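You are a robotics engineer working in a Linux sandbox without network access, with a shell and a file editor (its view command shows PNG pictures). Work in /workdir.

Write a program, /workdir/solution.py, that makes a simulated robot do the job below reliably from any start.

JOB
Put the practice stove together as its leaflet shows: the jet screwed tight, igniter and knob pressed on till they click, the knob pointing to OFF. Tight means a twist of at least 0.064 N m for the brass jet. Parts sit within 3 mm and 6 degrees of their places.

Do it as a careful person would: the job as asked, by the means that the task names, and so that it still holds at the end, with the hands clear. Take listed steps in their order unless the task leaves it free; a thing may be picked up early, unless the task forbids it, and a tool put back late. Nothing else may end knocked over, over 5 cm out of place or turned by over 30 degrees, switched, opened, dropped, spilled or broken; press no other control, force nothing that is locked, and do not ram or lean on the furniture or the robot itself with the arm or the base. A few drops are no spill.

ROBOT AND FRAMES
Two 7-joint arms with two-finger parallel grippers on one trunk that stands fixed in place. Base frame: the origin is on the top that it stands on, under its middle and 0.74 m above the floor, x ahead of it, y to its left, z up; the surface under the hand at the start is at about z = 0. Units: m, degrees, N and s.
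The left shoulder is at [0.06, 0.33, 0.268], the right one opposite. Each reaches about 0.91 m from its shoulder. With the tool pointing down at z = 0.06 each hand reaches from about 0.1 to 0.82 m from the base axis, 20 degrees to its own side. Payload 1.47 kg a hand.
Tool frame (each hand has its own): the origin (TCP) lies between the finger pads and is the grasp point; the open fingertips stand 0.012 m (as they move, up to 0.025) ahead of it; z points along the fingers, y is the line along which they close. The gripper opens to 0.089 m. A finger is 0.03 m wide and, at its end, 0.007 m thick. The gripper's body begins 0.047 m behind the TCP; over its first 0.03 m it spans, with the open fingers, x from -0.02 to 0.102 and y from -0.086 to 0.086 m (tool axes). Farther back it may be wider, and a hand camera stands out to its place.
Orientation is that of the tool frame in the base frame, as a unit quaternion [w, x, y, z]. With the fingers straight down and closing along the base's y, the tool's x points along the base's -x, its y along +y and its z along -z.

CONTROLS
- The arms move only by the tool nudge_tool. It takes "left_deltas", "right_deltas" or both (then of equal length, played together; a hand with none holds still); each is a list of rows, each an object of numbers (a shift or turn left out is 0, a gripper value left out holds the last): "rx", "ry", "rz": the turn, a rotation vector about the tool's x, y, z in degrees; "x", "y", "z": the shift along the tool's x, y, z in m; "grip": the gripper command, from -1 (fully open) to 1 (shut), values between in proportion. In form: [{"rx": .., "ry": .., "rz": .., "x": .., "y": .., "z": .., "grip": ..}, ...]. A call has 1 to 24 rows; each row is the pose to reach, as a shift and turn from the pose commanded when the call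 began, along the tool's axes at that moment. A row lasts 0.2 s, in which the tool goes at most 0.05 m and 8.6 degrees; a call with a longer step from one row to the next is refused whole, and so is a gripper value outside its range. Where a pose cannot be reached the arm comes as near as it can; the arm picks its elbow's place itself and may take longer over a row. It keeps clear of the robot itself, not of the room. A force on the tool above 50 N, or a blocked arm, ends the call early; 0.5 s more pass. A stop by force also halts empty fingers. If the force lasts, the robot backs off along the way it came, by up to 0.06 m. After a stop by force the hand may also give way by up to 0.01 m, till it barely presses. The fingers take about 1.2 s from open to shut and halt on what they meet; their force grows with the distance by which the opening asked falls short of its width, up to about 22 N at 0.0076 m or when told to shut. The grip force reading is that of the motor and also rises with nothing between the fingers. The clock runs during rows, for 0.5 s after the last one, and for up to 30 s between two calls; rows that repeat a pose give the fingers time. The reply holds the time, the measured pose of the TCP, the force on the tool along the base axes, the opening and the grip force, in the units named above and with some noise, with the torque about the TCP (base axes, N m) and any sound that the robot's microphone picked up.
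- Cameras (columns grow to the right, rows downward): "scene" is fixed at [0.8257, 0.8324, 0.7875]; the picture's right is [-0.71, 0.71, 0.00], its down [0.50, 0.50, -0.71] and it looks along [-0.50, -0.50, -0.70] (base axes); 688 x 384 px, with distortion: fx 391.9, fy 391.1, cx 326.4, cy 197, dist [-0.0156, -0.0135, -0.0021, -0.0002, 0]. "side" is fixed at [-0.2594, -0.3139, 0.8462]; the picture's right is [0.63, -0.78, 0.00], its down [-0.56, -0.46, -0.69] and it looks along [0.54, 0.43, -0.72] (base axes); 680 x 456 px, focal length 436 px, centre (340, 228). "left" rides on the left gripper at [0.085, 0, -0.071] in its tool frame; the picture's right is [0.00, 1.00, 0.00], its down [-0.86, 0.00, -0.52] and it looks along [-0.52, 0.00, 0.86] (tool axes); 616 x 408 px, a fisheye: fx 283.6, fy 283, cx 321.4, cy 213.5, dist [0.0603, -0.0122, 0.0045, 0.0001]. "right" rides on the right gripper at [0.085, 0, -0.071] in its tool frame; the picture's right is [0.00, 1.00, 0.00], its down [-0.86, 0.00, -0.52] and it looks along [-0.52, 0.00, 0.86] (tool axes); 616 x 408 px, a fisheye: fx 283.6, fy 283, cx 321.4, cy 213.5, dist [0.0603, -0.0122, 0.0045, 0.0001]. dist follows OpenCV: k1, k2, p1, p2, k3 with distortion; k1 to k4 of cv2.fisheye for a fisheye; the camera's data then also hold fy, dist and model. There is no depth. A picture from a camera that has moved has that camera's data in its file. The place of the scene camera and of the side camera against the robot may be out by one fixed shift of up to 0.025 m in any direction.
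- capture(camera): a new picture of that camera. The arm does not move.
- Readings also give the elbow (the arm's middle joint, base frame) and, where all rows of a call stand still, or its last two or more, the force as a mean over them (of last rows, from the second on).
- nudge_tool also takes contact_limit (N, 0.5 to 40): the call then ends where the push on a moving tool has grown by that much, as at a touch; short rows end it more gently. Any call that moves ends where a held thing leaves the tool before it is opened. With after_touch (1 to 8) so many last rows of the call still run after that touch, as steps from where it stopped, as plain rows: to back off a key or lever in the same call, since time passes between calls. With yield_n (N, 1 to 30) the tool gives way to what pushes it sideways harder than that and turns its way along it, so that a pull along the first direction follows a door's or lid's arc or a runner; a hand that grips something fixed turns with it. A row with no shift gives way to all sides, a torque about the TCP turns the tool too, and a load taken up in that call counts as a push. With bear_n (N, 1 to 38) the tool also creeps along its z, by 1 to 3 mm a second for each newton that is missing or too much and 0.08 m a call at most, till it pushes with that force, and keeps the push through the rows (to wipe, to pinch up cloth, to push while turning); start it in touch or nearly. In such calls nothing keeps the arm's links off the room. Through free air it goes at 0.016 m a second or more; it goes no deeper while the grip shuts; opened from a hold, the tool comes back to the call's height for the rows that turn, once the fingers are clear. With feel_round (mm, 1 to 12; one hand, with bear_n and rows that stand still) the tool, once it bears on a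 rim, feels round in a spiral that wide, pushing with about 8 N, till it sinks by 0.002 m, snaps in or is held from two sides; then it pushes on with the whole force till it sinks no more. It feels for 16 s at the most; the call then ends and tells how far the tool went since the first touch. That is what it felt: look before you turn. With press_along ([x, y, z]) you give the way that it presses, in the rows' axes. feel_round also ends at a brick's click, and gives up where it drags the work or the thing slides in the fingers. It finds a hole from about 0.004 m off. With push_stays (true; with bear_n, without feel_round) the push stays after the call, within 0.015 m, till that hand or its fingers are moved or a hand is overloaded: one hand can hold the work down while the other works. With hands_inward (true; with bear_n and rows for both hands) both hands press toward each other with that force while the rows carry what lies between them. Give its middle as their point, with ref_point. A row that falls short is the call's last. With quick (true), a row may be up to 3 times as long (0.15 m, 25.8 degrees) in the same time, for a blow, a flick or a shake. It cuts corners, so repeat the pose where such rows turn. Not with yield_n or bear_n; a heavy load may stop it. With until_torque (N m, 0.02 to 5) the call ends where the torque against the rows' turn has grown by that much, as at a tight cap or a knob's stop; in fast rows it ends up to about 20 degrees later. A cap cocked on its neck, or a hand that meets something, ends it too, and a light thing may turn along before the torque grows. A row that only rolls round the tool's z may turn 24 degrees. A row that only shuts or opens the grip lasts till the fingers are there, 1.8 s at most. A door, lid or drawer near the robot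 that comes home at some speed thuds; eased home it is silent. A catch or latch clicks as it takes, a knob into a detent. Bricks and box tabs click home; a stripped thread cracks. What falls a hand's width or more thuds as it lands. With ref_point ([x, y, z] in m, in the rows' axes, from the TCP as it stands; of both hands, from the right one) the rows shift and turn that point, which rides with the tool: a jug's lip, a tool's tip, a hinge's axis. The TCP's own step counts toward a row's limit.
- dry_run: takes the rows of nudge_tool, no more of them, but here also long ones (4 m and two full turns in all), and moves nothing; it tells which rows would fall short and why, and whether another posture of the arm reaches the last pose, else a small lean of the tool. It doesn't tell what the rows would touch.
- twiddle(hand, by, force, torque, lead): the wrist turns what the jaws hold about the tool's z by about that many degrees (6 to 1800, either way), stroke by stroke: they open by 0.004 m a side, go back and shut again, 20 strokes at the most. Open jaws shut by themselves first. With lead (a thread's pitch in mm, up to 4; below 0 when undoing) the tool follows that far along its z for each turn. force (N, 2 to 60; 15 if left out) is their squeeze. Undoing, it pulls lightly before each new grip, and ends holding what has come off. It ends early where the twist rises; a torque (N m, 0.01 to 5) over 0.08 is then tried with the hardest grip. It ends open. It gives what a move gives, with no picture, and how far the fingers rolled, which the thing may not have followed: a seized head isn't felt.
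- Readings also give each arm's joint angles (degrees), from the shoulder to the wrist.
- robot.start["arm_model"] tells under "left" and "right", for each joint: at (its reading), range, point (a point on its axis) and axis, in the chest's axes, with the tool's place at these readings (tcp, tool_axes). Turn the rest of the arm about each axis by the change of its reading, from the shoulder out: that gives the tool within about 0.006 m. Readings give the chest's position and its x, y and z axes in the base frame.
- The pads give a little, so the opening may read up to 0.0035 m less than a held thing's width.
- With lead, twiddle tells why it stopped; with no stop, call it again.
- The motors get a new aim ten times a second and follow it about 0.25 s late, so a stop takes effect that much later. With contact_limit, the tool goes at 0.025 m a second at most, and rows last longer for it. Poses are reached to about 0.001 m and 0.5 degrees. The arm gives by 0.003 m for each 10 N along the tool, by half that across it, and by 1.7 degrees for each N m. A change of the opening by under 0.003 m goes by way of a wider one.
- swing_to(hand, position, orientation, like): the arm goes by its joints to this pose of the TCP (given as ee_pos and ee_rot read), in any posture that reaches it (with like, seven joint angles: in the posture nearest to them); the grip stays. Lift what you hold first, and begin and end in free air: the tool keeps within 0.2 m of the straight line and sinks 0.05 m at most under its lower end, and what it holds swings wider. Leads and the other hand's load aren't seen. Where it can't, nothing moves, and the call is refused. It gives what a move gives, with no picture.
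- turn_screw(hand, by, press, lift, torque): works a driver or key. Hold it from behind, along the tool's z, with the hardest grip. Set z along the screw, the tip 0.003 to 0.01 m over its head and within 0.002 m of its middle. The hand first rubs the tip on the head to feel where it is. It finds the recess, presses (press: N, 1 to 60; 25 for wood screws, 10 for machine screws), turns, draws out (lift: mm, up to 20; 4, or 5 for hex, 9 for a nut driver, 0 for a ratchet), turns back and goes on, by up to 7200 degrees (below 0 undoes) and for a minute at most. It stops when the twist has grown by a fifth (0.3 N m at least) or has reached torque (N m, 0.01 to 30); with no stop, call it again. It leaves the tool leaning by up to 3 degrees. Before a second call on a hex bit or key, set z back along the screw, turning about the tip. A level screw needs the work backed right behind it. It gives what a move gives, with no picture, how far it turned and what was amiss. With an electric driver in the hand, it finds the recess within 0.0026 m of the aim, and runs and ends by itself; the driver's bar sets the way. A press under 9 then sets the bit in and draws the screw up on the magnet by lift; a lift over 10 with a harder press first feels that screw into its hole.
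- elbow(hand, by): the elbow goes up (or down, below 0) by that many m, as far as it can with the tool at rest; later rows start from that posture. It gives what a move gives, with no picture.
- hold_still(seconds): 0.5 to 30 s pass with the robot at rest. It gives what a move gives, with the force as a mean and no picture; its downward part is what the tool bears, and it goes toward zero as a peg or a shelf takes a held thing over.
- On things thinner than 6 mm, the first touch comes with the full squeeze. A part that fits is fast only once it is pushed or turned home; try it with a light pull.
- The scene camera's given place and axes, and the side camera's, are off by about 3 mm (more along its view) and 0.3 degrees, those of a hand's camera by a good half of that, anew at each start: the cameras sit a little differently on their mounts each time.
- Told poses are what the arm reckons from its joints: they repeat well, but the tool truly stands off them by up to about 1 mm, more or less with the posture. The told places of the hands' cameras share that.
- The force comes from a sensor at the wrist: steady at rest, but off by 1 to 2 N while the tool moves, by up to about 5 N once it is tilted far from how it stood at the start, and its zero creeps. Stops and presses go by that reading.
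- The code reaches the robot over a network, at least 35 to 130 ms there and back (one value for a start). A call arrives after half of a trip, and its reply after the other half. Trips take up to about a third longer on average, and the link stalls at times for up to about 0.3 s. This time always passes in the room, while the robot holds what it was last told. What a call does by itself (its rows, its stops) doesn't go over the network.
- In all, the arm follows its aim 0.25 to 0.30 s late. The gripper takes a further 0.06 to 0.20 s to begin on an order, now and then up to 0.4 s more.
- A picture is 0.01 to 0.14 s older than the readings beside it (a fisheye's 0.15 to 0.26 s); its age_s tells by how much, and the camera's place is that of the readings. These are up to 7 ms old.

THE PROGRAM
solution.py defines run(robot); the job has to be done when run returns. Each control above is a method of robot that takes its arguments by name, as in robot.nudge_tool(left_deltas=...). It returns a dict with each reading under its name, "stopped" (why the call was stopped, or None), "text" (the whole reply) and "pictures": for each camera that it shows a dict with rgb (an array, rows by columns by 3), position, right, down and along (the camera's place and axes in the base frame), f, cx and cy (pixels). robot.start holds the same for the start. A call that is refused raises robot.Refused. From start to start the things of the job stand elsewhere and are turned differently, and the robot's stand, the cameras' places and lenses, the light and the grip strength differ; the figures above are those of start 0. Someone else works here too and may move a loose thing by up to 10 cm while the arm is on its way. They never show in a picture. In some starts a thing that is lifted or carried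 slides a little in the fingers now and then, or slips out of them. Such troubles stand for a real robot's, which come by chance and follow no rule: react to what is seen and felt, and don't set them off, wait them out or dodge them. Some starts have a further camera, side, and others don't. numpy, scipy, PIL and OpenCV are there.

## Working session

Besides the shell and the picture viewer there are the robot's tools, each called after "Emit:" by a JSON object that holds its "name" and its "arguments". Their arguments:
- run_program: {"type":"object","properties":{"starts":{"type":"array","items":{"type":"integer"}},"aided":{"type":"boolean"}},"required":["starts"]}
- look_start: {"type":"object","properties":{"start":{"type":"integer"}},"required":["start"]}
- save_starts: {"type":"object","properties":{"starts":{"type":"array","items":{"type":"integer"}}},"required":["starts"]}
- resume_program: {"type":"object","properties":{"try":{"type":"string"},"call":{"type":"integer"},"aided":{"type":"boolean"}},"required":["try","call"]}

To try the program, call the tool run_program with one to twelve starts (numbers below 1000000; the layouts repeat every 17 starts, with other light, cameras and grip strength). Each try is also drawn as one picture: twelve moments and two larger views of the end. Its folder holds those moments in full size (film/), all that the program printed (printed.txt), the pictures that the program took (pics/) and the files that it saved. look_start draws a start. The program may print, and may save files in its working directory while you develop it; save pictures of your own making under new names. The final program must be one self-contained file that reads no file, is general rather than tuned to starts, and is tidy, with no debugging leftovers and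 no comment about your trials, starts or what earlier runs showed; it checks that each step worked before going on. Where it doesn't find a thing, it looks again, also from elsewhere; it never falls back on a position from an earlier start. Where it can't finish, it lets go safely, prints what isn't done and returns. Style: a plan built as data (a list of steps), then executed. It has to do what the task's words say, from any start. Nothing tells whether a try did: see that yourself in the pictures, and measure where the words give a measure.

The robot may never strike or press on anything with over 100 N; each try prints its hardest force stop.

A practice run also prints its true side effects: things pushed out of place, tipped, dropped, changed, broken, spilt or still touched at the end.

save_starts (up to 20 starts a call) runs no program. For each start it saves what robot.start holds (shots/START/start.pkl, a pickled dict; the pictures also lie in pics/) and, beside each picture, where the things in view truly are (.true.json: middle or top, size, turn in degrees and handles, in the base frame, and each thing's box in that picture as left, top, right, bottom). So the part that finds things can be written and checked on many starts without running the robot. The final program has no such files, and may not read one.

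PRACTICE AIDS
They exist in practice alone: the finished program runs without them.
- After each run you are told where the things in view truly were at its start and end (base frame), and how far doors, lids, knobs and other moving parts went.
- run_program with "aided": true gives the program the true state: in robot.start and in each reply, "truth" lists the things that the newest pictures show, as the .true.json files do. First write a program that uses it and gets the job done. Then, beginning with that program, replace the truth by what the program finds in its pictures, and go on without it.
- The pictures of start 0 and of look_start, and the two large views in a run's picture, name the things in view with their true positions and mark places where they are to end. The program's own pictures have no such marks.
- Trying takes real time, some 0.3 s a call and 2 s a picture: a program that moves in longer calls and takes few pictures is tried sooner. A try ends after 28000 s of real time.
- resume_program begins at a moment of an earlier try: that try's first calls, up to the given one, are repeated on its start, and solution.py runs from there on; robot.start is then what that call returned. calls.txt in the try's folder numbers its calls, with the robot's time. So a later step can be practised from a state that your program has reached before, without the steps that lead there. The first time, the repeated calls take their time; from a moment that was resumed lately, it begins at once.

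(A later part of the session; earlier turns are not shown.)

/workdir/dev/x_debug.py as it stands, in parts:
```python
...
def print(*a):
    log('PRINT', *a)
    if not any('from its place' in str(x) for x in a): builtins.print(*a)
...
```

```bash
cd /workdir; cat dev/off.py dev/h1.py dev/h3.py dev/g3.py dev/ed.py; ls runs; du -sh runs; df -h /workdir | tail -1; free -m
```

```text
import pickle,glob,json,sys,os,time
def boot(*extra):
    g={}
    for f in sorted(glob.glob('/workdir/src/[0-9]*.py'))+list(extra): exec(compile(open(f).read(),f,'exec'),g)
    return g
class Fake:
    class Refused(Exception): pass
    def __init__(s,start): s.start=start
def shot(s):
    st=pickle.load(open(f'/workdir/shots/{s}/start.pkl','rb')); T=[]
    for f in glob.glob(f'/workdir/shots/{s}/pics/*.true.json'):
        d=json.load(open(f)); d=d if isinstance(d,list) else d.get('things',d)
        for t in d:
            if not any(t['name']==u['name'] and t['centre']==u['centre'] for u in T): T.append(t)
    st['truth']=T
    return Fake(st)
class Run:
    def __init__(s,g,run):
        s.g=g; s.dir='/workdir/runs/'+run
        n=int(run.split('start')[1])
        s.robot=Fake(pickle.load(open(s.dir+'/start.pkl','rb'))) if os.path.exists(s.dir+'/start.pkl') else shot(n%17)
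        s.rig=g['Rig'](s.robot)
    def has(s,f): return os.path.exists(f'{s.dir}/{f}.pkl')
    def view(s,f):
        d=pickle.load(open(f'{s.dir}/{f}.pkl','rb')); s.rig.now.update(d['r'])
        arm=[a for a in s.rig.arms if a.name==d['arm']][0]
        v=s.g['View'](d['pic'],arm); v.raw=d['pic']['rgb']; v.r=d['r']; v.tag=f
        return v
def overlay(g,v,pieces,pose,size=300,hidden=None,pad=30,full=False,gain=1.3,text=''):
    import cv2,numpy as np
    S=4; im=cv2.convertScaleAbs(cv2.resize(np.ascontiguousarray(v.raw[:,:,::-1]),None,fx=S,fy=S,interpolation=cv2.INTER_CUBIC),alpha=gain)
    T=np.linalg.inv(v.pose)@pose
    P,n,e,st=g['edge_samples'](v,pieces,T,v.blind() if hidden is None else hidden,2)
    U=v.pixels(g['apply'](T,P)); ok=(np.abs(((U-e)*n).sum(1))<0.8)&(st>0.024)
    U=(U+.5)*S
    for u,o in zip(U,ok): cv2.circle(im,tuple(u.astype(int)),2 if full else 1,(255,255,0) if o else (0,0,255),-1)
    if full: return cv2.resize(im,(size,int(size*408/616)),interpolation=cv2.INTER_AREA)
    if not len(U): U=(v.project(pose[:3,3])[None]+.5)*S
    mid=(U.min(0)+U.max(0))/2; sz=int((U.max(0)-U.min(0)).max()+pad*2)
    im=cv2.resize(cv2.getRectSubPix(im,(sz,sz),tuple(map(float,mid))),(size,size),interpolation=cv2.INTER_AREA)
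    cv2.putText(im,text or v.tag,(3,12),0,0.4,(0,255,255),1)
    return im
NAMES={'igniter':'spark igniter','jet':'brass jet','drip':'drip ring','cup':'burner cup','flame':'brass flame ring','cover':'flame ring cover','crown':'brass crown','cap':'crown cap','knob':'stove knob','prong':'pan prong'}
def tpose(g,t):
    up=g['upright']; n=t['name']; p=up(*t['centre'][:2],t['centre'][2]-t['size'][2]/2,t['yaw'])
    if n=='burner cup': p=p@up(0,-0.007,0,90)
    if n=='stove knob': p=p@up(yaw=90)
    if n=='pan prong': p=p@up(0.031,0,0,180)
    if n=='practice stove': p=up(t['centre'][0],t['centre'][1]+.0555,0)
    return p
def true_near(g,v,key):
    import numpy as np
    c=[t for t in v.r['truth'] if t['name']==NAMES[key.rstrip('0123')]]
    if not c: return None
    return tpose(g,min(c,key=lambda t:np.linalg.norm(np.array(t['centre'])-v.tool[:3,3])))
def calibrate(g,r):
    import numpy as np
    inv=np.linalg.inv; nudged=g['nudged']
    S=tpose(g,[t for t in r.robot.start['truth'] if t['name']=='practice stove'][0])
    V0=[r.view(f'{k}_done') for k in NAMES if r.has(f'{k}_done') and k!='knob']
    for a in r.rig.arms:
        V=[v for v in V0 if v.arm is a]
        if not V: continue
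        ch,sup,n=g['solve_outlines'](V,g['STOVE'].pieces,lambda c:[inv(v.told@nudged(c[6:]))@S@nudged(c) for v in V],[.0007,.0007,1e-5,.1,.1,.2,.002,.002,.002,.2,.2,.2],10)
        a.mount_error=nudged(ch[6:]); a.calibrated=True; a.S=S@nudged(ch)
    return S
class Try:
    def __init__(s,g,run):
        s.g=g; s.dir=glob.glob('/workdir/runs/'+run+'*')[0]; s.robot=Fake(pickle.load(open(s.dir+'/start.pkl','rb'))); s.rig=g['Rig'](s.robot)
        s.bench=g['Bench'](s.rig,g['PLAN']); s.steps={x.name:x for x in g['PLAN']}
    def tags(s,pat='*'): return sorted(os.path.basename(f)[:-4] for f in glob.glob(f'{s.dir}/[0-9][0-9][0-9]_{pat}.pkl'))
    def view(s,n):
        import cv2
        f=glob.glob(f'{s.dir}/{n:03d}_*.pkl')[0] if isinstance(n,int) else f'{s.dir}/{n}.pkl'
        d=pickle.load(open(f,'rb')); s.rig.now.update(d['r']); pic=dict(d['pic']); pic['rgb']=cv2.imdecode(pic['rgb'],1)
        arm=[a for a in s.rig.arms if a.name==d['arm']][0]; arm.balance=d['balance']
        if d['cal']: arm.mount_error,arm.calibrated=d['mount'],True
        v=s.g['View'](pic,arm); v.raw=pic['rgb']; v.r=d['r']; v.tag=os.path.basename(f)[:-4]; v.poses=d['poses']; v.call=d['call']
        s.bench.poses={}; s.rig.solids={}
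        shapes={**{k:x.part for k,x in s.steps.items()},**{x.name:x for x in (s.g['STOVE'],s.g['LEAFLET'],s.g['HOLDER'])}}
        for k,p in d['poses'].items(): s.bench.note(k,shapes[k],p)
        return v
# offline planning test: layouts, optionally with the target moved
from off import *
g=boot(); globals().update(g); np.set_printoptions(precision=0,suppress=True,linewidth=200)
TN={'igniter':'spark igniter','jet':'brass jet','flame ring':'brass flame ring','crown':'brass crown','knob':'stove knob'}
def tp(t):
    n=t['name']; p=tpose(g,t)
    if n=='stove leaflet': p=p@upright(0,-.0965,0,90)
    if n=='prong holder': p=p@upright(yaw=90)
    return p
class Tab:
    def __init__(s):
        s.cell=.003; s.grid=np.stack(np.meshgrid(np.arange(-.3,.9,.003),np.arange(-.8,.9,.003),0,indexing='ij'),-1)[:,:,0]
    def layer(s,*a): G=s.grid; return (G[...,0]>-.1)&(G[...,0]<.7)&(G[...,1]>-.45)&(G[...,1]<.7)
def world(s):
    rb=shot(s); rig=Rig(rb); b=Bench(rig,PLAN); T={t['name']:tp(t) for t in rb.start['truth']}; b.table=Tab()
    b.note('stove',STOVE,T['practice stove']); b.note('leaflet',LEAFLET,T['stove leaflet']); b.note('prong holder',HOLDER,T['prong holder'])
    for st in PLAN:
        n=TN.get(st.name,st.name)
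        if st.slot is not None: b.note(st.name,st.part,T['prong holder']@st.slot)
        elif n in T: b.note(st.name,st.part,T[n])
    log=[]
    def setq(arm,q):
        P=arm.chain.pose(q); rig.now[arm.name+'_joint angles']=q; rig.now[arm.name+'_ee_pos']=P[:3,3]; rig.now[arm.name+'_ee_rot']=np.roll(Rotation.from_matrix(P[:3,:3]).as_quat(),1)
    def call(control,**k):
        if control=='swing_to':
            arm=[a for a in rig.arms if a.name==k['hand']][0]; setq(arm,np.array(k['like'])); log.append(k['position'][2])
        if control=='nudge_tool':
            for a in rig.arms:
                rows=k.get(a.name+'_deltas')
                if rows and 'grip' in rows[-1]: rig.now[a.name+'_opening']=(1-rows[-1]['grip'])/2*FULL_OPENING
        return dict(stopped=None,text='')
    rig.call=call
    for a in rig.arms: setq(a,a.rest)
    return rig,b,Worker(rig,b),log
def do(rig,b,W,log,st):
    out=''
    for k in range(3):
        e=W.hover(st); arm=e.arm; lean=180-tilt_of(e.grip); P=b.forget(st.name)
        rig.now[arm.name+'_opening']=e.width; arm.take(st.part.balls(e.grip)); del log[:]
        ok=arm.travel(e.end) or arm.go_to_any([moved(e.goal@e.grip,(st.entry+.035)*UP)]) is not None; arm.take(None)
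        if not ok: raise Trouble('no carry')
        out+=arm.name[0]+('F' if e.posture[5]<0 else '')+(f'[lean {lean:.0f} from {P[:2,3]*1000}]' if not e.to_seat else '')+f'{(max(log)-(arm.pose[2,3] if e.to_seat else 0))*100:.0f}/{len(log)} '
        b.note(st.name,st.part,e.goal)
        if e.to_seat: b.seated.append(st); return out
    raise Trouble('loop')
if __name__=='__main__':
  for s in map(int,sys.argv[1:]):
    rig,b,W,log=world(s); t0=time.time(); out=[]
    for st in PLAN:
        if st.name not in b.poses: out.append(st.name+' unseen'); continue
        P=b.poses[st.name]
        try: out.append(do(rig,b,W,log,st))
        except Trouble as e:
            out.append(f'**{st.name} {P[:2,3]*1000}: {e}**'); b.note(st.name,st.part,b.stove@st.seat); b.seated.append(st)
    print(s,'%.0fs'%(time.time()-t0),'|'.join(out),flush=True)
# random placement test: put one part anywhere plausible, and see whether it can be fetched
from h1 import *
rng=np.random.default_rng(int(sys.argv[1])); bad=0
for k in range(int(sys.argv[2])):
    s=int(rng.integers(17)); rig,b,W,log=world(s); n=int(rng.choice([0,0,1,1,2,3,4,5,6,7,12,12])); st=PLAN[n]
    if st.name not in b.poses: continue
    for e in PLAN[:n]: b.note(e.name,e.part,b.stove@e.seat); b.seated.append(e)
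    P=b.forget(st.name); r=st.part.size[0]
    for _ in range(100):
        a=rng.uniform(0,6.28); d=rng.uniform(.06,.1); Q=upright(P[0,3]+d*np.cos(a),P[1,3]+d*np.sin(a),0,rng.uniform(0,360))
        p=Q[:3,3]+.003*UP
        if min(so.distance(p) for so in rig.obstacles()+TRUNK[:1])>r+.012 and min(norm(p[:2]-x.chain.shoulder[:2]) for x in rig.arms)>.085+r: break
    b.note(st.name,st.part,Q); t0=time.time()
    try: o=do(rig,b,W,log,st)
    except Trouble as e: o=f'** {e}'
    if '*' in o or 'lean' in o: print(s,st.name,Q[:2,3]*1000,'stove',b.stove[:2,3]*1000,o,'%.0fs'%(time.time()-t0),flush=True)
print('done',k+1)
from off import *
import cv2,numpy as np
g=boot()
ims=[]
for a in sys.argv[1:]:
    run,n=a.split(':'); t=Try(g,run); v=t.view(int(n))
    im=cv2.convertScaleAbs(np.ascontiguousarray(v.raw[:,:,::-1]),alpha=1.2); cv2.putText(im,a+' '+v.tag,(5,15),0,.5,(0,255,255),1); ims.append(im)
while len(ims)%3: ims.append(ims[0]*0)
cv2.imwrite('/workdir/v/a.png',np.vstack([np.hstack(ims[i:i+3]) for i in range(0,len(ims),3)]))
def sub(p,*pairs):
    p='/workdir/'+p; s=open(p).read()
    for a,b in pairs:
        assert s.count(a)==1,(p,a,s.count(a)); s=s.replace(a,b)
    open(p,'w').write(s)
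def between(p,a,b,new):
    p='/workdir/'+p; s=open(p).read(); i=s.index(a); j=s.index(b,i+1) if b else len(s)
    open(p,'w').write(s[:i]+new+s[j:])
002_start4
003_start4
004_start4
005_start4
006_start1
007_start10
008_start10
009_start10
010_start17
010_start18
010_start19
010_start20
010_start21
010_start22
010_start23
010_start24
010_start25
010_start27
010_start28
010_start31
011_start13
011_start16
011_start9
012_start16
012_start5
012_start6
012_start9
013_start9
014_start9
015_start15
015_start16
015_start5
015_start9
016_start4
016_start9
017_start4
018_start34
018_start35
018_start36
018_start37
018_start38
018_start39
018_start40
018_start41
018_start42
018_start43
018_start44
018_start45
1.9G	runs
/dev/vda        252G  3.4G   78G   5% /
               total        used        free      shared  buff/cache   available
Mem:            3984         353        3546          13         308        3631
Swap:              0           0           0
```

View /workdir/start0/pics/000_scene.png

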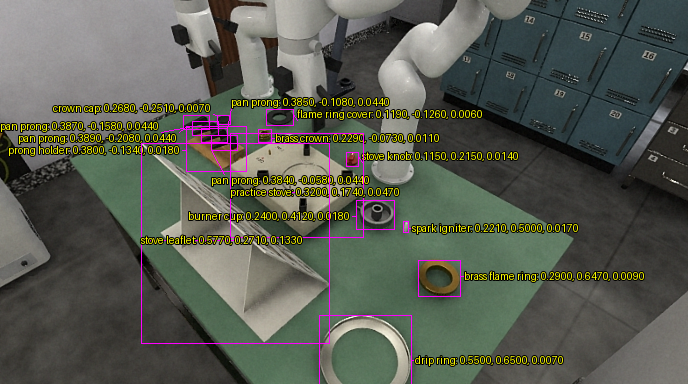

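```bash
cd /workdir; grep -l "DROP\|left the tool" runs/*/log.txt runs/*/printed.txt 2>/dev/null; for r in 018_start38 018_start44; do echo == $r; grep -n "=====\|DROP\|PRINT\| grip \|TRUTH\| find" runs/$r/log.txt | cut -c1-260; done
```

```text
runs/018_start38/log.txt
runs/005_start4/printed.txt
runs/009_start10/printed.txt
== 018_start38
7:[66 87s] ===== igniter real 187
12:[81 120s] PRINT igniter: the fingers met something on their way down
18:[91 143s] PRINT igniter: the fingers met something on their way down
23:[100 160s] PRINT igniter: the fingers met something on their way down
28:[110 181s] PRINT igniter: the fingers met something on their way down
33:[122 205s] PRINT igniter: the fingers met something on their way down
38:[131 222s] PRINT igniter: the fingers met something on their way down
43:[141 242s] PRINT igniter: the fingers met something on their way down
48:[153 268s] PRINT igniter: the fingers met something on their way down
49:[154 270s] PRINT SKIPPED igniter the igniter could not be put in place
50:[154 270s] ===== jet real 566
55:[179 312s]  grip 035_jet_pick ['0.71/48', '0.71/48'] open 14.1 moved in tool [-0.1  0.3 -0.1] [0.  0.4 0. ] | truth-est [-0.2  0.9 -0.4] tilt 0 vs 0.5
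56:[183 317s]  grip 036_jet_bring ['1.00/48', '1.00/48'] open 14.1 moved in tool [-0.3  0.3  0.2] [ 0.  -0.5  0. ] | truth-est [-0.5  1.1  0.1] tilt 0 vs 0.4
62:[206 348s]  grip 039_jet_pick ['0.96/45', '0.96/45'] open 14.1 moved in tool [-0.  -0.6  0. ] [-0.1 -0.1 -0. ] | truth-est [ 1.1 -0.4 -0.1] tilt 0 vs 0.2
63:[214 356s]  grip 040_jet_bring ['0.98/46', '0.98/46'] open 14.1 moved in tool [-0.8  0.5 -0.4] [ 0.1 -0.4  0. ] | truth-est [-0.1  0.3 -0.2] tilt 0 vs 0.6
71:[230 461s] PRINT jet: 0.3 mm and 0.0 degrees from its place [ 0.   0.2 -0.2] 0.593475002736901 0.7786885245901639
73:[230 461s] ===== drip ring real 887
78:[244 482s]  grip 045_drip-ring_pick ['0.82/846', '0.82/844'] open 4.4 moved in tool [-0.2 -0.7  1.7] [-0.5 -0.1  0.1] | truth-est [ 0.  -1.2  1.5] tilt 0 vs 0.7
79:[251 489s]  grip 046_drip-ring_bring ['0.59/835', '0.59/835'] open 4.0 moved in tool [1.2 0.9 0.4] [-1.2  0.   0.4] | truth-est [-0.9 -0.8  0.3] tilt 2 vs 2.3
84:[264 508s] PRINT drip ring: 1.1 mm and 0.2 degrees from its place [-0.6  0.1  0.9] 8.600306242140627e-05 0.711484593837535
86:[264 508s] ===== burner cup real 994
91:[279 529s]  grip 051_burner-cup_pick ['0.20/381', '0.28/382'] open 26.8 moved in tool [0. 0. 0.] [0. 0. 0.] | truth-est [-2.2  3.6 -0.1] tilt 0 vs 0.0
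93:[281 533s]   DROP at [346.3 271.7 181.9] open 0.0 clock: 533.2 / left_ee_pos: [0.3463, 0.2717, 0.1819] / left_ee_rot: [0.0, 0.921, -0.39, 0.001] / left_force: [-0.2, -0.2, 0.1] / left_torque: [0.03, -0.04, 0.0] / left_opening: 0.0 / left_gripper_force: 21.2
94:[281 533s] PRINT burner cup: the part slipped out of the fingers
95:[293 552s]   TRUTH [([0.33, 0.318, 0.018], [0.088, 0.102, 0.036], 0, 132.0)]
96:[293 552s]  find True [336.3 324.7   0. ] | truth-est [2.2 0.3 0.2] tilt 0 vs 0.0
101:[307 571s]  grip 057_burner-cup_pick ['0.16/382', '0.44/388'] open 26.8 moved in tool [ 4.2 -4.1 -0.3] [-0.8  5.   5.5] | truth-est [-10.7   3.7  -0.3] tilt 0 vs 5.1
102:[313 576s]  grip 058_burner-cup_bring ['0.62/384', '0.48/378'] open 26.4 moved in tool [-3.9 -1.1  2.2] [ 1.  -5.  -0.9] | truth-est [-14.1   2.   -0.1] tilt 1 vs 0.6
107:[326 595s] PRINT burner cup: 0.4 mm and 0.3 degrees from its place [ 0.3  0.1 -0.3] 1.3086105010740134 0.7006578947368421
109:[326 595s] ===== flame ring real 1155
114:[342 616s]  grip 063_flame-ring_pick ['0.78/267', '0.78/267'] open 18.7 moved in tool [-0.4  0.4  0.7] [-0.1 -0.2 -0.2] | truth-est [0.3 0.  1.2] tilt 0 vs 0.5
116:[346 620s]   DROP at [330.1 411.   95. ] open 0.0 clock: 620.3 / left_ee_pos: [0.3301, 0.411, 0.095] / left_ee_rot: [0.0, 0.99, 0.144, 0.003] / left_force: [-0.1, -0.2, 0.6] / left_torque: [0.02, -0.03, 0.01] / left_opening: 0.0 / left_gripper_force: 21.9 
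117:[346 620s] PRINT flame ring: the part slipped out of the fingers
118:[358 638s]   TRUTH [([0.312, 0.465, 0.009], [0.092, 0.092, 0.018], 0, 36.0)]
119:[358 638s]  find True [314.1 467.    0. ] | truth-est [-2.1 -2.   0.4] tilt 0 vs 0.0
125:[367 650s] PRINT flame ring: it is not where it was
126:[378 665s]   TRUTH [([0.268, 0.393, 0.009], [0.092, 0.092, 0.018], 0, 36.0)]
127:[378 665s]  find True [267.1 392.5   0. ] | truth-est [0.9 0.5 0.4] tilt 0 vs 0.0
132:[392 683s]  grip 074_flame-ring_pick ['0.66/273', '0.66/272'] open 19.1 moved in tool [-0.8  0.8 -0. ] [-0.1 -1.1 -0.2] | truth-est [-0.2 -0.4  0.8] tilt 0 vs 1.1
133:[399 690s]  grip 075_flame-ring_bring ['0.72/268', '0.72/268'] open 19.1 moved in tool [ 0.4 -1.  -0.2] [-0.2  1.   0.1] | truth-est [0.5 0.2 0.1] tilt 0 vs 0.4
138:[413 708s] PRINT flame ring: 1.0 mm and 0.1 degrees from its place [-0.7  0.7  0.2] 1.3556764897464586e-05 0.8283828382838284
140:[413 708s] ===== flame ring cover real 1348
145:[427 729s]  grip 080_flame-ring-cover_pick ['0.90/270', '0.90/268'] open 27.5 moved in tool [-0.4  0.  -0.1] [-0.  -0.4 -0.4] | truth-est [-0.5 -0.2  0.5] tilt 0 vs 0.4
146:[434 737s]  grip 081_flame-ring-cover_bring ['0.88/268', '0.88/268'] open 27.5 moved in tool [ 0.  -0.1 -0.7] [-0.1 -0.2 -0.3] | truth-est [-0.1 -0.4  0.4] tilt 0 vs 0.6
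150:[447 754s] PRINT flame ring cover: 0.4 mm and 0.3 degrees from its place [ 0.2 -0.1  0.3] -7.633599810960485e-05 0.8687392055267703
152:[447 754s] ===== crown real 1427
157:[466 784s]  grip 086_crown_pick ['0.84/208', '0.84/208'] open 38.7 moved in tool [-0.4 -0.6  0.7] [ 0.3 -0.8 -0. ] | truth-est [-0.4 -0.2  1. ] tilt 0 vs 0.8
158:[476 795s]  grip 087_crown_bring ['0.83/206', '0.83/205'] open 38.7 moved in tool [ 1.   0.1 -0.6] [-0.2 -0.   0. ] | truth-est [-0.9  0.7  0.5] tilt 0 vs 0.9
163:[493 819s] PRINT crown: 1.3 mm and 0.8 degrees from its place [-0.6 -0.6 -0.9] 0.0027395908107865196 0.8271028037383178
165:[493 819s] ===== crown cap real 1524
170:[507 839s]  grip 092_crown-cap_pick ['0.77/78', '0.77/78'] open 42.9 moved in tool [-0.8 -0.2 -0.4] [ 0.  -0.5 -0. ] | truth-est [-0.7  0.4 -0.6] tilt 0 vs 0.5
171:[515 847s]  grip 093_crown-cap_bring ['0.82/79', '0.63/79'] open 42.9 moved in tool [ 0.1  0.3 -0. ] [-0.1  0.3 -0. ] | truth-est [-0.2 -0.4 -0.1] tilt 0 vs 0.3
176:[529 867s] PRINT crown cap: 1.0 mm and 1.0 degrees from its place [-0.9  0.4 -0.2] -0.0032175810483053213 0.5389221556886228
178:[529 867s] ===== pan prong 1 real 1600
183:[544 887s]  grip 098_pan-prong-1_pick ['0.93/92', '0.93/92'] open 9.9 moved in tool [-0.2 -0.4 -1.1] [-0.2 -0.4 -0.2] | truth-est [ 0.2 -0.6  1.2] tilt 2 vs 2.4
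184:[551 896s]  grip 099_pan-prong-1_bring ['0.95/93', '0.95/93'] open 9.9 moved in tool [ 0.1  0.3 -0.2] [0.1 0.3 0. ] | truth-est [ 0.5 -0.6  0.9] tilt 0 vs 0.3
191:[566 935s] PRINT pan prong 1: 2.1 mm and 0.9 degrees from its place [ 1.3 -0.   1.6] -0.17679110331215964 0.7721518987341772
193:[566 935s] ===== pan prong 2 real 1740
199:[579 954s]   DROP at [ 521.1 -261.   139.4] open 0.0 clock: 953.5 / left_ee_pos: [0.3072, 0.5028, 0.3083] / left_ee_rot: [0.0, 0.887, -0.462, 0.001] / left_force: [-0.2, 0.0, 0.2] / left_torque: [-0.01, -0.05, 0.0] / left_opening: 0.0889 / left_gripper_for
200:[579 954s] PRINT pan prong 2: the part slipped out of the fingers
201:[591 971s]   TRUTH [([0.549, -0.162, 0.044], [0.083, 0.01, 0.074], 2, 176.0), ([0.546, -0.212, 0.044], [0.083, 0.01, 0.074], 2, 176.0), ([0.543, -0.262, 0.044], [0.083, 0.01, 0.074], 2, 177.0), ([0.377, 0.187, 0.107], [0.083, 0.01, 0.074], 1, 45.0)]
202:[591 971s]  find False  
203:[640 1036s]   TRUTH [([0.549, -0.162, 0.044], [0.083, 0.01, 0.074], 2, 176.0), ([0.546, -0.212, 0.044], [0.083, 0.01, 0.074], 2, 176.0), ([0.543, -0.262, 0.044], [0.083, 0.01, 0.074], 2, 177.0), ([0.377, 0.187, 0.107], [0.083, 0.01, 0.074], 1, 45.0)]
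204:[640 1036s]  find True [ 363. -554.    0.] | truth-est [-211.2 -292.     8.1] tilt 2 vs 0.0
209:[652 1060s] PRINT pan prong 2: the fingers did not close on it
210:[664 1076s]   TRUTH [([0.549, -0.162, 0.044], [0.083, 0.01, 0.074], 2, 176.0), ([0.546, -0.212, 0.044], [0.083, 0.01, 0.074], 2, 176.0), ([0.543, -0.262, 0.044], [0.083, 0.01, 0.074], 2, 177.0), ([0.377, 0.187, 0.107], [0.083, 0.01, 0.074], 1, 45.0)]
211:[664 1076s]  find False  
212:[713 1136s]   TRUTH [([0.549, -0.162, 0.044], [0.083, 0.01, 0.074], 2, 176.0), ([0.546, -0.212, 0.044], [0.083, 0.01, 0.074], 2, 176.0), ([0.543, -0.262, 0.044], [0.083, 0.01, 0.074], 2, 177.0), ([0.377, 0.187, 0.107], [0.083, 0.01, 0.074], 1, 45.0)]
213:[713 1136s]  find True [ 306. -554.    0.] | truth-est [205.8 292.    8.1] tilt 2 vs 0.0
218:[726 1157s] PRINT pan prong 2: the fingers did not close on it
219:[738 1174s]   TRUTH [([0.549, -0.162, 0.044], [0.083, 0.01, 0.074], 2, 176.0), ([0.546, -0.212, 0.044], [0.083, 0.01, 0.074], 2, 176.0), ([0.543, -0.262, 0.044], [0.083, 0.01, 0.074], 2, 177.0), ([0.377, 0.187, 0.107], [0.083, 0.01, 0.074], 1, 45.0)]
220:[738 1174s]  find False  
221:[787 1232s]   TRUTH [([0.549, -0.162, 0.044], [0.083, 0.01, 0.074], 2, 176.0), ([0.546, -0.212, 0.044], [0.083, 0.01, 0.074], 2, 176.0), ([0.543, -0.262, 0.044], [0.083, 0.01, 0.074], 2, 177.0), ([0.377, 0.187, 0.107], [0.083, 0.01, 0.074], 1, 45.0)]
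222:[787 1232s]  find True [ 369. -554.    0.] | truth-est [-205.2 -292.     8.1] tilt 2 vs 0.0
227:[799 1254s] PRINT pan prong 2: it is not where it was
228:[811 1270s]   TRUTH [([0.549, -0.162, 0.044], [0.083, 0.01, 0.074], 2, 176.0), ([0.546, -0.212, 0.044], [0.083, 0.01, 0.074], 2, 176.0), ([0.543, -0.262, 0.044], [0.083, 0.01, 0.074], 2, 177.0), ([0.377, 0.187, 0.107], [0.083, 0.01, 0.074], 1, 45.0)]
229:[811 1270s]  find True [ 245.6 -547.4    0. ] | truth-est [-328.6 -285.4    8.1] tilt 2 vs 0.0
234:[823 1290s] PRINT pan prong 2: the fingers did not close on it
235:[836 1308s]   TRUTH [([0.549, -0.162, 0.044], [0.083, 0.01, 0.074], 2, 176.0), ([0.546, -0.212, 0.044], [0.083, 0.01, 0.074], 2, 176.0), ([0.543, -0.262, 0.044], [0.083, 0.01, 0.074], 2, 177.0), ([0.377, 0.187, 0.107], [0.083, 0.01, 0.074], 1, 45.0)]
236:[836 1308s]  find False  
237:[885 1369s]   TRUTH [([0.549, -0.162, 0.044], [0.083, 0.01, 0.074], 2, 176.0), ([0.546, -0.212, 0.044], [0.083, 0.01, 0.074], 2, 176.0), ([0.543, -0.262, 0.044], [0.083, 0.01, 0.074], 2, 177.0), ([0.377, 0.187, 0.107], [0.083, 0.01, 0.074], 1, 45.0)]
238:[885 1369s]  find True [ 369. -557.    0.] | truth-est [-205.2 -295.     8.1] tilt 2 vs 0.0
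243:[895 1389s] PRINT pan prong 2: it is not where it was
244:[907 1406s]   TRUTH [([0.549, -0.162, 0.044], [0.083, 0.01, 0.074], 2, 176.0), ([0.546, -0.212, 0.044], [0.083, 0.01, 0.074], 2, 176.0), ([0.543, -0.262, 0.044], [0.083, 0.01, 0.074], 2, 177.0), ([0.377, 0.187, 0.107], [0.083, 0.01, 0.074], 1, 45.0)]
245:[907 1406s]  find True [ 245.6 -549.4    0. ] | truth-est [-328.6 -287.4    8.1] tilt 2 vs 0.0
250:[918 1424s] PRINT pan prong 2: the fingers did not close on it
251:[930 1439s]   TRUTH [([0.549, -0.162, 0.044], [0.083, 0.01, 0.074], 2, 176.0), ([0.546, -0.212, 0.044], [0.083, 0.01, 0.074], 2, 176.0), ([0.543, -0.262, 0.044], [0.083, 0.01, 0.074], 2, 177.0), ([0.377, 0.187, 0.107], [0.083, 0.01, 0.074], 1, 45.0)]
252:[930 1439s]  find False  
253:[979 1499s]   TRUTH [([0.549, -0.162, 0.044], [0.083, 0.01, 0.074], 2, 176.0), ([0.546, -0.212, 0.044], [0.083, 0.01, 0.074], 2, 176.0), ([0.543, -0.262, 0.044], [0.083, 0.01, 0.074], 2, 177.0), ([0.377, 0.187, 0.107], [0.083, 0.01, 0.074], 1, 45.0)]
254:[979 1499s]  find True [ 369. -554.    0.] | truth-est [-205.2 -292.     8.1] tilt 2 vs 0.0
259:[994 1526s] PRINT pan prong 2: the fingers did not close on it
260:[996 1529s] PRINT SKIPPED pan prong 2 the pan prong 2 could not be put in place
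261:[996 1529s] ===== pan prong 3 real 2635
266:[1010 1547s]  grip 201_pan-prong-3_pick ['0.93/90', '0.93/90'] open 9.9 moved in tool [-0.2 -0.3 -1.2] [-0.1 -0.4 -0.2] | truth-est [ 0.1 -1.   1.1] tilt 2 vs 2.9
267:[1017 1556s]  grip 202_pan-prong-3_bring ['0.93/89', '0.93/89'] open 9.9 moved in tool [ 0.1  0.2 -0.1] [ 0.2 -0.1  0. ] | truth-est [ 0.2 -0.5  1.1] tilt 1 vs 0.6
274:[1032 1578s] PRINT pan prong 3: 1.4 mm and 0.7 degrees from its place [0.4 0.1 1.3] -0.09451779996778284 0.6748251748251748
276:[1032 1578s] ===== pan prong 4 real 2728
281:[1047 1597s]  grip 207_pan-prong-4_pick ['0.95/92', '0.95/92'] open 9.9 moved in tool [-0.1 -0.2 -1.1] [-0.1 -0.6  0. ] | truth-est [-0.  -0.8  0.8] tilt 2 vs 2.7
282:[1052 1604s]  grip 208_pan-prong-4_bring ['0.92/91', '0.92/91'] open 9.9 moved in tool [0.2 0.2 0.2] [0.1 0.6 0.1] | truth-est [-0.3  0.1  1.1] tilt 1 vs 0.6
288:[1066 1625s] PRINT pan prong 4: 1.6 mm and 0.7 degrees from its place [ 0.5 -0.1  1.5] -0.03145518996834987 0.706959706959707
290:[1066 1625s] ===== knob real 2802
295:[1084 1655s]  grip 213_knob_pick ['0.99/92', '0.99/92'] open 12.8 moved in tool [ 0.7  0.1 -0.4] [-0.1  0.2  0. ] | truth-est [0.3 0.4 0.1] tilt 0 vs 0.2
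296:[1090 1662s]  grip 214_knob_bring ['0.99/90', '0.99/90'] open 12.8 moved in tool [-0.4  0.3 -0.1] [ 0.  -0.8 -0. ] | truth-est [-0.6  0.  -0.2] tilt 1 vs 0.3
301:[1103 1678s] PRINT knob: 0.5 mm and 0.0 degrees from its place [0.3 0.4 0.1] 0.18936774656194877 0.78
303:[1107 1685s] PRINT Not done: igniter, pan prong 2
== 018_start44
7:[63 87s] ===== igniter real 217
12:[81 125s]  grip 019_igniter_pick ['1.00/19', '1.00/19'] open 12.7 moved in tool [-0.3 -0.3  0. ] [ 0.  -0.4  0. ] | truth-est [1.1 0.5 0.3] tilt 0 vs 0.4
13:[88 132s]  grip 020_igniter_bring ['1.00/19', '1.00/19'] open 12.7 moved in tool [-0.3  0.1 -0. ] [ 0.1 -0.5  0. ] | truth-est [ 0.6  0.3 -0.2] tilt 0 vs 1.2
18:[101 152s] PRINT igniter: 0.4 mm and 0.0 degrees from its place [-0.   0.1  0.4] 1.27836109252284e-18 0.75
20:[101 152s] ===== jet real 384
23:[107 161s] PRINT jet: it is not where it was
24:[118 175s]   TRUTH [([0.328, 0.251, 0.008], [0.014, 0.016, 0.016], 0, -168.0)]
25:[118 175s]  find True [326. 249.   0.] | truth-est [2.4 1.4 0. ] tilt 0 vs 0.0
30:[135 205s]  grip 029_jet_pick ['0.96/45', '0.96/45'] open 14.4 moved in tool [-0.7  0.5  0.1] [ 0.2 -2.2 -0. ] | truth-est [ 0.2 -1.  -0.1] tilt 2 vs 1.9
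31:[141 211s]  grip 030_jet_bring ['0.87/45', '0.87/45'] open 14.4 moved in tool [-0.  -0.2  0.3] [ 0.1 -0.4 -0. ] | truth-est [0.9 0.  0.8] tilt 2 vs 2.2
38:[156 304s] PRINT jet: 0.4 mm and 0.0 degrees from its place [-0.   0.  -0.4] 0.5475482878133514 0.75
40:[156 304s] ===== drip ring real 641
45:[172 328s]  grip 035_drip-ring_pick ['0.31/802', '0.70/813'] open 1.2 moved in tool [0.7 1.1 3.8] [-2.4 -0.3  0.2] | truth-est [ 0.6 -1.   1.5] tilt 2 vs 2.5
46:[182 338s]  grip 036_drip-ring_bring ['0.56/825', '0.55/826'] open 1.2 moved in tool [ 0.6 -0.4  0.3] [ 0.4 -0.  -0.1] | truth-est [0.4 0.3 1.2] tilt 2 vs 1.8
51:[195 358s] PRINT drip ring: 2.7 mm and 2.0 degrees from its place [-0.5 -1.4  2.2] -0.01236449138604759 0.6752808988764045
53:[195 358s] ===== burner cup real 735
58:[213 388s]  grip 041_burner-cup_pick ['0.76/391', '0.76/391'] open 27.9 moved in tool [ 0.7 -0.2 -0.7] [ 0.1 -0.3  0.2] | truth-est [ 1.9  0.1 -0.4] tilt 0 vs 0.4
59:[221 398s]  grip 042_burner-cup_bring ['0.77/384', '0.77/385'] open 27.9 moved in tool [-1.1  0.2  1.1] [0.2 0.6 0.9] | truth-est [ 1.  -0.5  0.6] tilt 0 vs 0.4
64:[234 418s] PRINT burner cup: 0.5 mm and 0.3 degrees from its place [-0.2  0.3 -0.3] 0.4349347265266263 0.7168338907469343
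66:[234 418s] ===== flame ring real 836
71:[250 442s]  grip 047_flame-ring_pick ['0.87/266', '0.87/266'] open 19.6 moved in tool [-1.   0.3  0.4] [ 0.2 -0.   0.1] | truth-est [2.  0.8 1. ] tilt 0 vs 0.3
72:[259 453s]  grip 048_flame-ring_bring ['0.84/270', '0.84/269'] open 19.6 moved in tool [ 1.1 -0.9 -0. ] [ 0.   0.1 -0.3] | truth-est [0.9 0.4 1. ] tilt 0 vs 0.2
77:[272 472s] PRINT flame ring: 1.2 mm and 0.2 degrees from its place [-0.5 -1.  -0.3] -0.0001731166037297441 0.7906197654941374
79:[272 472s] ===== flame ring cover real 955
84:[288 494s]  grip 053_flame-ring-cover_pick ['0.94/256', '0.94/256'] open 27.6 moved in tool [-0.4 -0.1  0. ] [ 0.1 -0.3 -0.2] | truth-est [0.2 0.5 0.5] tilt 0 vs 0.3
85:[296 502s]  grip 054_flame-ring-cover_bring ['0.93/259', '0.93/259'] open 27.6 moved in tool [ 0.5  0.6 -0.1] [ 0.2  0.  -0.3] | truth-est [-0.6  0.3  0.9] tilt 0 vs 0.7
89:[309 522s] PRINT flame ring cover: 1.4 mm and 0.3 degrees from its place [-1.1 -0.7  0.4] -2.510994571114678e-05 0.9230769230769231
91:[309 522s] ===== crown real 1055
96:[324 544s]  grip 059_crown_pick ['0.86/215', '0.87/215'] open 40.0 moved in tool [-0.8  1.   0.2] [-0.1 -1.2  0. ] | truth-est [0.7 0.2 0.5] tilt 0 vs 1.2
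97:[334 556s]  grip 060_crown_bring ['0.75/215', '0.75/215'] open 39.6 moved in tool [-0.3 -0.8 -0.1] [-0.2  0.2 -0. ] | truth-est [ 0.7 -0.5 -0.3] tilt 0 vs 0.8
102:[347 573s] PRINT crown: 0.8 mm and 1.7 degrees from its place [-0.5  0.1 -0.7] -0.008654444800986785 0.7540603248259861
104:[347 573s] ===== crown cap real 1148
109:[362 596s]  grip 065_crown-cap_pick ['1.00/78', '1.00/78'] open 42.8 moved in tool [0.3 0.1 0.3] [ 0.2 -0.2  0. ] | truth-est [0.5 0.5 0.6] tilt 0 vs 0.3
110:[369 604s]  grip 066_crown-cap_bring ['0.85/78', '0.85/78'] open 42.8 moved in tool [ 0.4 -0.2 -0.3] [0.  0.1 0. ] | truth-est [0.6 0.5 0.2] tilt 0 vs 0.3
115:[383 622s] PRINT crown cap: 0.6 mm and 0.2 degrees from its place [-0.4 -0.2 -0.4] -0.00012960964985095813 0.49101796407185627
117:[383 622s] ===== pan prong 1 real 1241
122:[398 643s]  grip 071_pan-prong-1_pick ['0.96/93', '0.96/93'] open 10.0 moved in tool [-0.5  0.2 -1. ] [ 0.1 -0.6 -0. ] | truth-est [2.  0.1 1.2] tilt 2 vs 2.6
123:[404 651s]  grip 072_pan-prong-1_bring ['0.82/97', '0.82/97'] open 10.0 moved in tool [-10.2   0.1   2.1] [ 0.1 -8.2  0. ] | truth-est [  6.1   0.1 -10.7] tilt 6 vs 8.9
125:[407 654s] PRINT pan prong 1: the right arm does not reach its aim
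126:[407 654s] PRINT SKIPPED pan prong 1 the right arm does not reach its aim
127:[407 654s] PRINT Giving up: the right arm does not reach its aim
128:[413 663s] PRINT Not done: pan prong 1, pan prong 2, pan prong 3, pan prong 4, knob
```

```bash
cd /workdir; ls runs/018_start38 | head -20; ls runs/018_start38 | wc -l; head -c 1500 runs/018_start38/calls.txt; echo; tail -5 runs/018_start39/calls.txt; tail -3 runs/018_start39/log.txt; ls runs/018_start39/pics | wc -l
```

```text
001_survey_look_over.pkl
002_survey_look_over.pkl
003_survey_look_over.pkl
004_survey_look_over.pkl
005_survey_look_over.pkl
006_survey_look_over.pkl
007_survey_look_over.pkl
008_survey_look_over.pkl
009_survey_look_round.pkl
010_survey_look_round.pkl
011_survey_look_round.pkl
012_survey_look_round.pkl
013_survey_look_round.pkl
014_survey_look_round.pkl
015_survey_look_round.pkl
016_survey_look_round.pkl
017_igniter_pick.pkl
018_igniter_pick.pkl
019_igniter_pick.pkl
020_igniter_pick.pkl
224
1 1.2 s nudge_tool
2 2.8 s swing_to
3 4.2 s swing_to
4 5.7 s swing_to
5 8.2 s swing_to
6 9.8 s swing_to
7 11.3 s swing_to
8 12.4 s hold_still
9 12.5 s capture
10 15.1 s swing_to
11 16.2 s hold_still
12 16.3 s capture
13 18.1 s swing_to
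14 19.1 s hold_still
15 19.2 s capture
16 20.7 s swing_to
17 22.8 s swing_to
18 23.9 s hold_still
19 24.0 s capture
20 25.5 s swing_to
21 27.0 s swing_to
22 28.4 s swing_to
23 29.9 s swing_to
24 30.9 s hold_still
25 31.0 s capture
26 32.6 s swing_to
27 33.7 s hold_still
28 33.8 s capture
29 35.4 s swing_to
30 36.8 s swing_to
31 37.9 s hold_still
32 38.0 s capture
33 39.4 s swing_to
34 40.8 s swing_to
35 41.9 s hold_still
36 42.0 s capture
37 46.0 s swing_to
38 47.6 s swing_to
39 49.2 s swing_to
40 50.3 s hold_still
41 50.4 s capture
42 53.5 s swing_to
43 54.6 s hold_still
44 54.7 s capture
45 59.6 s swing_to
46 60.7 s hold_still
47 60.8 s capture
48 61.9 s swing_to
49 63.0 s hold_still
50 63.1 s capture
51 65.4 s swing_to
52 67.6 s swing_to
53 69.8 s swing_to
54 71.5 s swing_to
55 73.2 s swing_to
56 74.3 s hold_still
57 74.5 s capture
58 77.3 s swing_to
59 78.4 s hold_still
60 78.5 s capture
61 83.2 s swing_to
62 84.6 s hold_still
63 84.7 s capture
64 85.8 s swing_to
65 87.0 s hold_still
66 87.0 s capture
67 98.6 s nudge_tool
68 100.6 s swing_to
69 102.2 s swing_to
70 103.1 s swing_to
71 104.7 s swing_to
72 106.4 s swing_to
73 107.5 s swing_to
74 108.6 s hold_still
75 108.7 s capture
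76 112.6 s swing_to
77 115.1 s swing_to
78 116.0 s nudge_tool
573 909.3 s swing_to
574 910.4 s hold_still
575 910.5 s capture
576 912.6 s swing_to
577 914.2 s swing_to
[575 910s]  inspected ['0.74/107', '0.78/247'] | truth-est [0.3 0.1 0.6] tilt 0 vs 0.0
[577 914s] PRINT The stove is put together.
[577 914s] end, real 1873
204
```

```bash
cd /workdir/dev; ls ../runs/018_start44/*.pkl | sed 's/.*\///' | tr '\n' ' ' | cut -c1-2200; python3 g3.py 018_start44:21 018_start44:69 018_start44:71 018_start44:72 018_start38:49 018_start38:105; python3 -c "import scipy,cv2,numpy;print(scipy.__version__,cv2.__version__,numpy.__version__)"
```

```text
001_survey_look_over.pkl 002_survey_look_over.pkl 003_survey_look_over.pkl 004_survey_look_over.pkl 005_survey_look_over.pkl 006_survey_look_over.pkl 007_survey_look_over.pkl 008_survey_look_over.pkl 009_survey_look_round.pkl 010_survey_look_round.pkl 011_survey_look_round.pkl 012_survey_look_round.pkl 013_survey_look_round.pkl 014_survey_look_round.pkl 015_survey_look_round.pkl 016_survey_look_round.pkl 017_igniter_pick.pkl 018_igniter_pick.pkl 019_igniter_pick.pkl 020_igniter_bring.pkl 021_igniter_look_round.pkl 022_igniter_look_round.pkl 023_jet_pick.pkl 024_jet_look_round.pkl 025_jet_look_round.pkl 026_jet_look_round.pkl 027_jet_pick.pkl 028_jet_pick.pkl 029_jet_pick.pkl 030_jet_bring.pkl 031_jet_look_round.pkl 032_jet_look_round.pkl 033_drip-ring_pick.pkl 034_drip-ring_pick.pkl 035_drip-ring_pick.pkl 036_drip-ring_bring.pkl 037_drip-ring_look_round.pkl 038_drip-ring_look_round.pkl 039_burner-cup_pick.pkl 040_burner-cup_pick.pkl 041_burner-cup_pick.pkl 042_burner-cup_bring.pkl 043_burner-cup_look_round.pkl 044_burner-cup_look_round.pkl 045_flame-ring_pick.pkl 046_flame-ring_pick.pkl 047_flame-ring_pick.pkl 048_flame-ring_bring.pkl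 049_flame-ring_look_round.pkl 050_flame-ring_look_round.pkl 051_flame-ring-cover_pick.pkl 052_flame-ring-cover_pick.pkl 053_flame-ring-cover_pick.pkl 054_flame-ring-cover_bring.pkl 055_flame-ring-cover_look_round.pkl 056_flame-ring-cover_look_round.pkl 057_crown_pick.pkl 058_crown_pick.pkl 059_crown_pick.pkl 060_crown_bring.pkl 061_crown_look_round.pkl 062_crown_look_round.pkl 063_crown-cap_pick.pkl 064_crown-cap_pick.pkl 065_crown-cap_pick.pkl 066_crown-cap_bring.pkl 067_crown-cap_look_round.pkl 068_crown-cap_look_round.pkl 069_pan-prong-1_pick.pkl 070_pan-prong-1_pick.pkl 071_pan-prong-1_pick.pkl 072_pan-prong-1_bring.pkl start.pkl 
1.16.1 4.12.0 2.3.5
```

View /workdir/v/a.png

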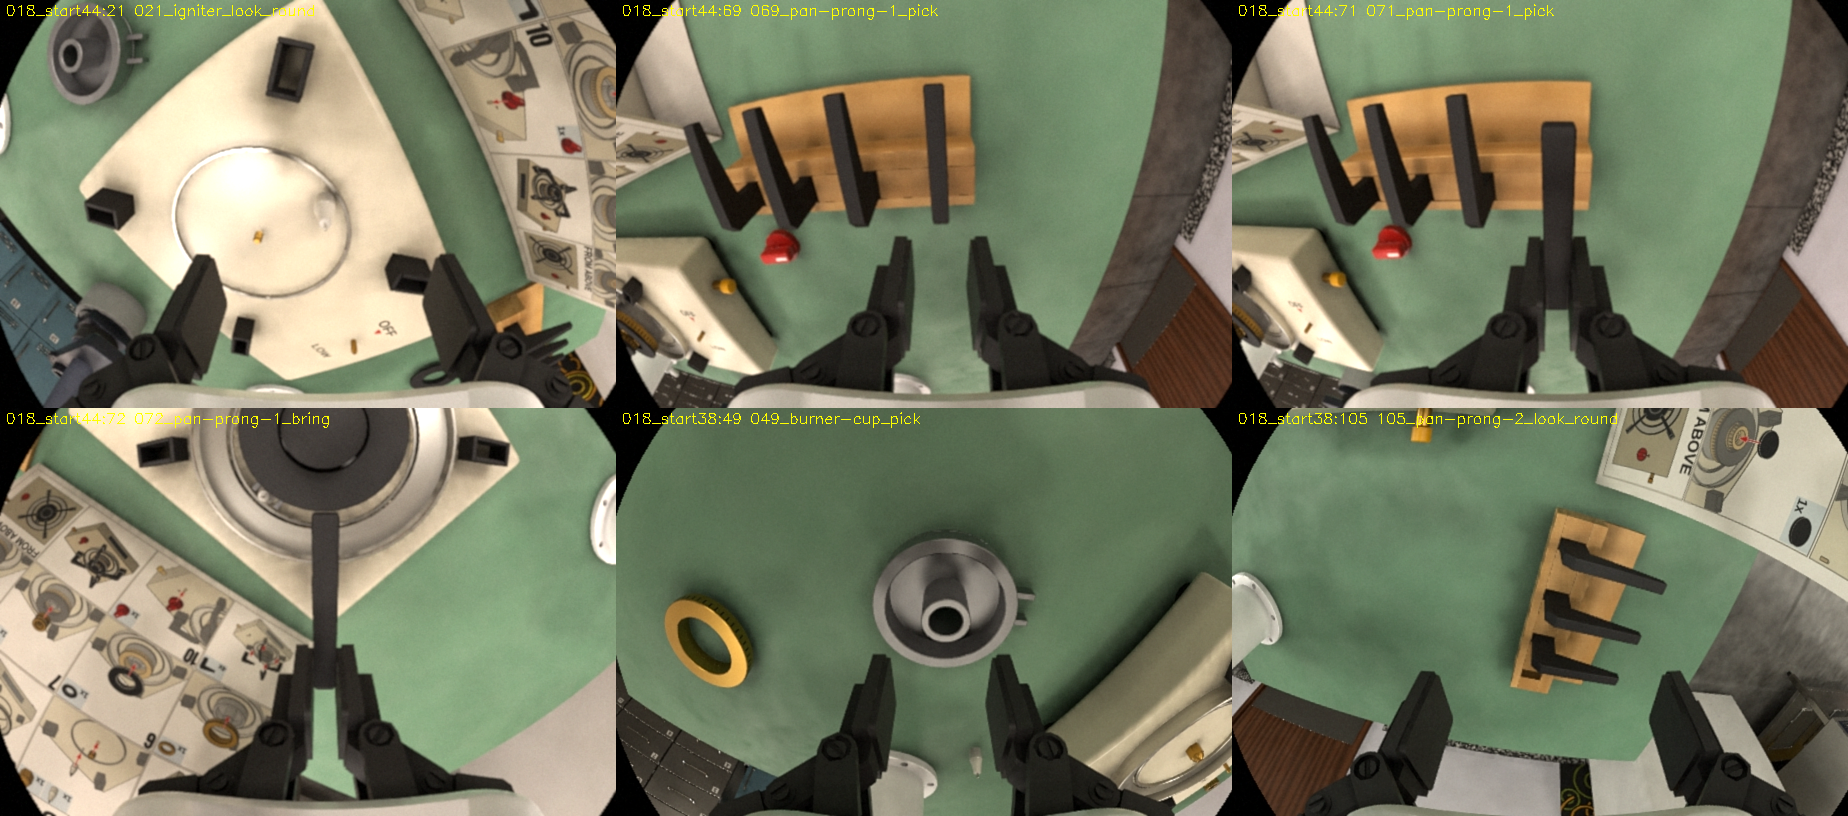

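```bash
cd /workdir; grep -n -B6 -A2 "left the tool" runs/009_start10/printed.txt | cut -c1-220 | head -40; grep -n -B4 -A1 "left the tool" runs/005_start4/printed.txt | cut -c1-200 | head -20; sed -n '272,283p;340,347p;575,580p' runs/018_start38/calls.txt | tr '\n' ';'
```

```text
3-   turned 0.0039 ([0.523, 0.459, 0.145], 1)
4-   back 0.0 ([0.539, 0.43, 0.007], 0)
5-  trouble the part slipped out of the fingers 0.0 0.1395 ow: [-0.044, -0.262, 0.5389]
6-left joints allow a turn about the tool's z of: [80.0, -280.0]
7-chest position: [-0.0002, 0.0002, 0.2679]
8-chest axes: [[1.0, 0.0, 0.0], [0.0, 1.0, 0.0], [0.0, 0.0, 1.0]]
9:stopped in row 1 (left hand): the held thing left the tool; the commanded pose is now the measured one ([0.539, 0.43, 0.007], 0)
10-drip ring 0.01 False grip 0.0016 24.0 43.0
11-  trouble the part slipped out of the fingers 0.0 0.08779999999999999 ow: [-0.044, -0.262, 0.5389]
12-left joints allow a turn about the tool's z of: [70.0, -280.0]
13-chest position: [-0.0002, 0.0002, 0.2679]
14-chest axes: [[1.0, 0.0, 0.0], [0.0, 1.0, 0.0], [0.0, 0.0, 1.0]]
15:stopped in row 9 (left hand): the held thing left the tool; the commanded pose is now the measured one ([0.537, 0.427, 0.007], 0)
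16-drip ring 0.02 False grip 0.0012 23.9 59.9
17-   up 0.0012 ([0.536, 0.427, 0.145], 2)
--
27-   back 0.0187 ([0.233, 0.45, 0.145], 1)
28-brass flame ring 0.01 False grip 0.0195 28.2 145.1
29-  trouble the part slipped out of the fingers 0.0 0.10720000000000002 : [-0.044, -0.262, 0.5389]
30-left joints allow a turn about the tool's z of: [320.0, -140.0]
31-chest position: [-0.0002, 0.0002, 0.2679]
32-chest axes: [[1.0, 0.0, 0.0], [0.0, 1.0, 0.0], [0.0, 0.0, 1.0]]
33:stopped in row 11 (left hand): the held thing left the tool; the commanded pose is now the measured one ([0.268, 0.504, 0.009], 0)
34-brass flame ring 0.02 False grip 0.0199 27.2 162.5
35-   up 0.0199 ([0.269, 0.504, 0.149], 0)
26-right_elbow: [0.2079, -0.5779, 0.195]
27-right joints allow a turn about the tool's z of: [350.0, 0.0]
28-chest position: [-0.0, -0.0, 0.2681]
29-chest axes: [[1.0, 0.0, 0.0], [0.0, 1.0, 0.0], [0.0, 0.0, 1.0]]
30:go right [ 0.2605 -0.168   0.2   ] err 0.154 stopped in row 3 (right hand): the held thing left the tool; the commanded pose is now the measured one
31-[0.1, -0.2, -0.1] [0.03, 0.03, 0.0] 0.0
272 522.4 s nudge_tool;273 523.5 s hold_still;274 523.6 s capture;275 524.6 s nudge_tool;276 526.0 s nudge_tool;277 528.1 s nudge_tool;278 529.2 s hold_still;279 529.3 s capture;280 531.2 s swing_to;281 533.2 s swing_to;282 534.9 s nudge_tool;283 536.7 s nudge_tool;340 614.5 s nudge_tool;341 615.6 s hold_still;342 615.7 s capture;343 617.1 s swing_to;344 618.2 s swing_to;345 619.3 s swing_to;346 620.3 s swing_to;347 621.9 s nudge_tool;575 948.8 s hold_still;576 948.9 s capture;577 949.9 s nudge_tool;578 951.4 s nudge_tool;579 953.5 s nudge_tool;580 954.9 s nudge_tool;
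```

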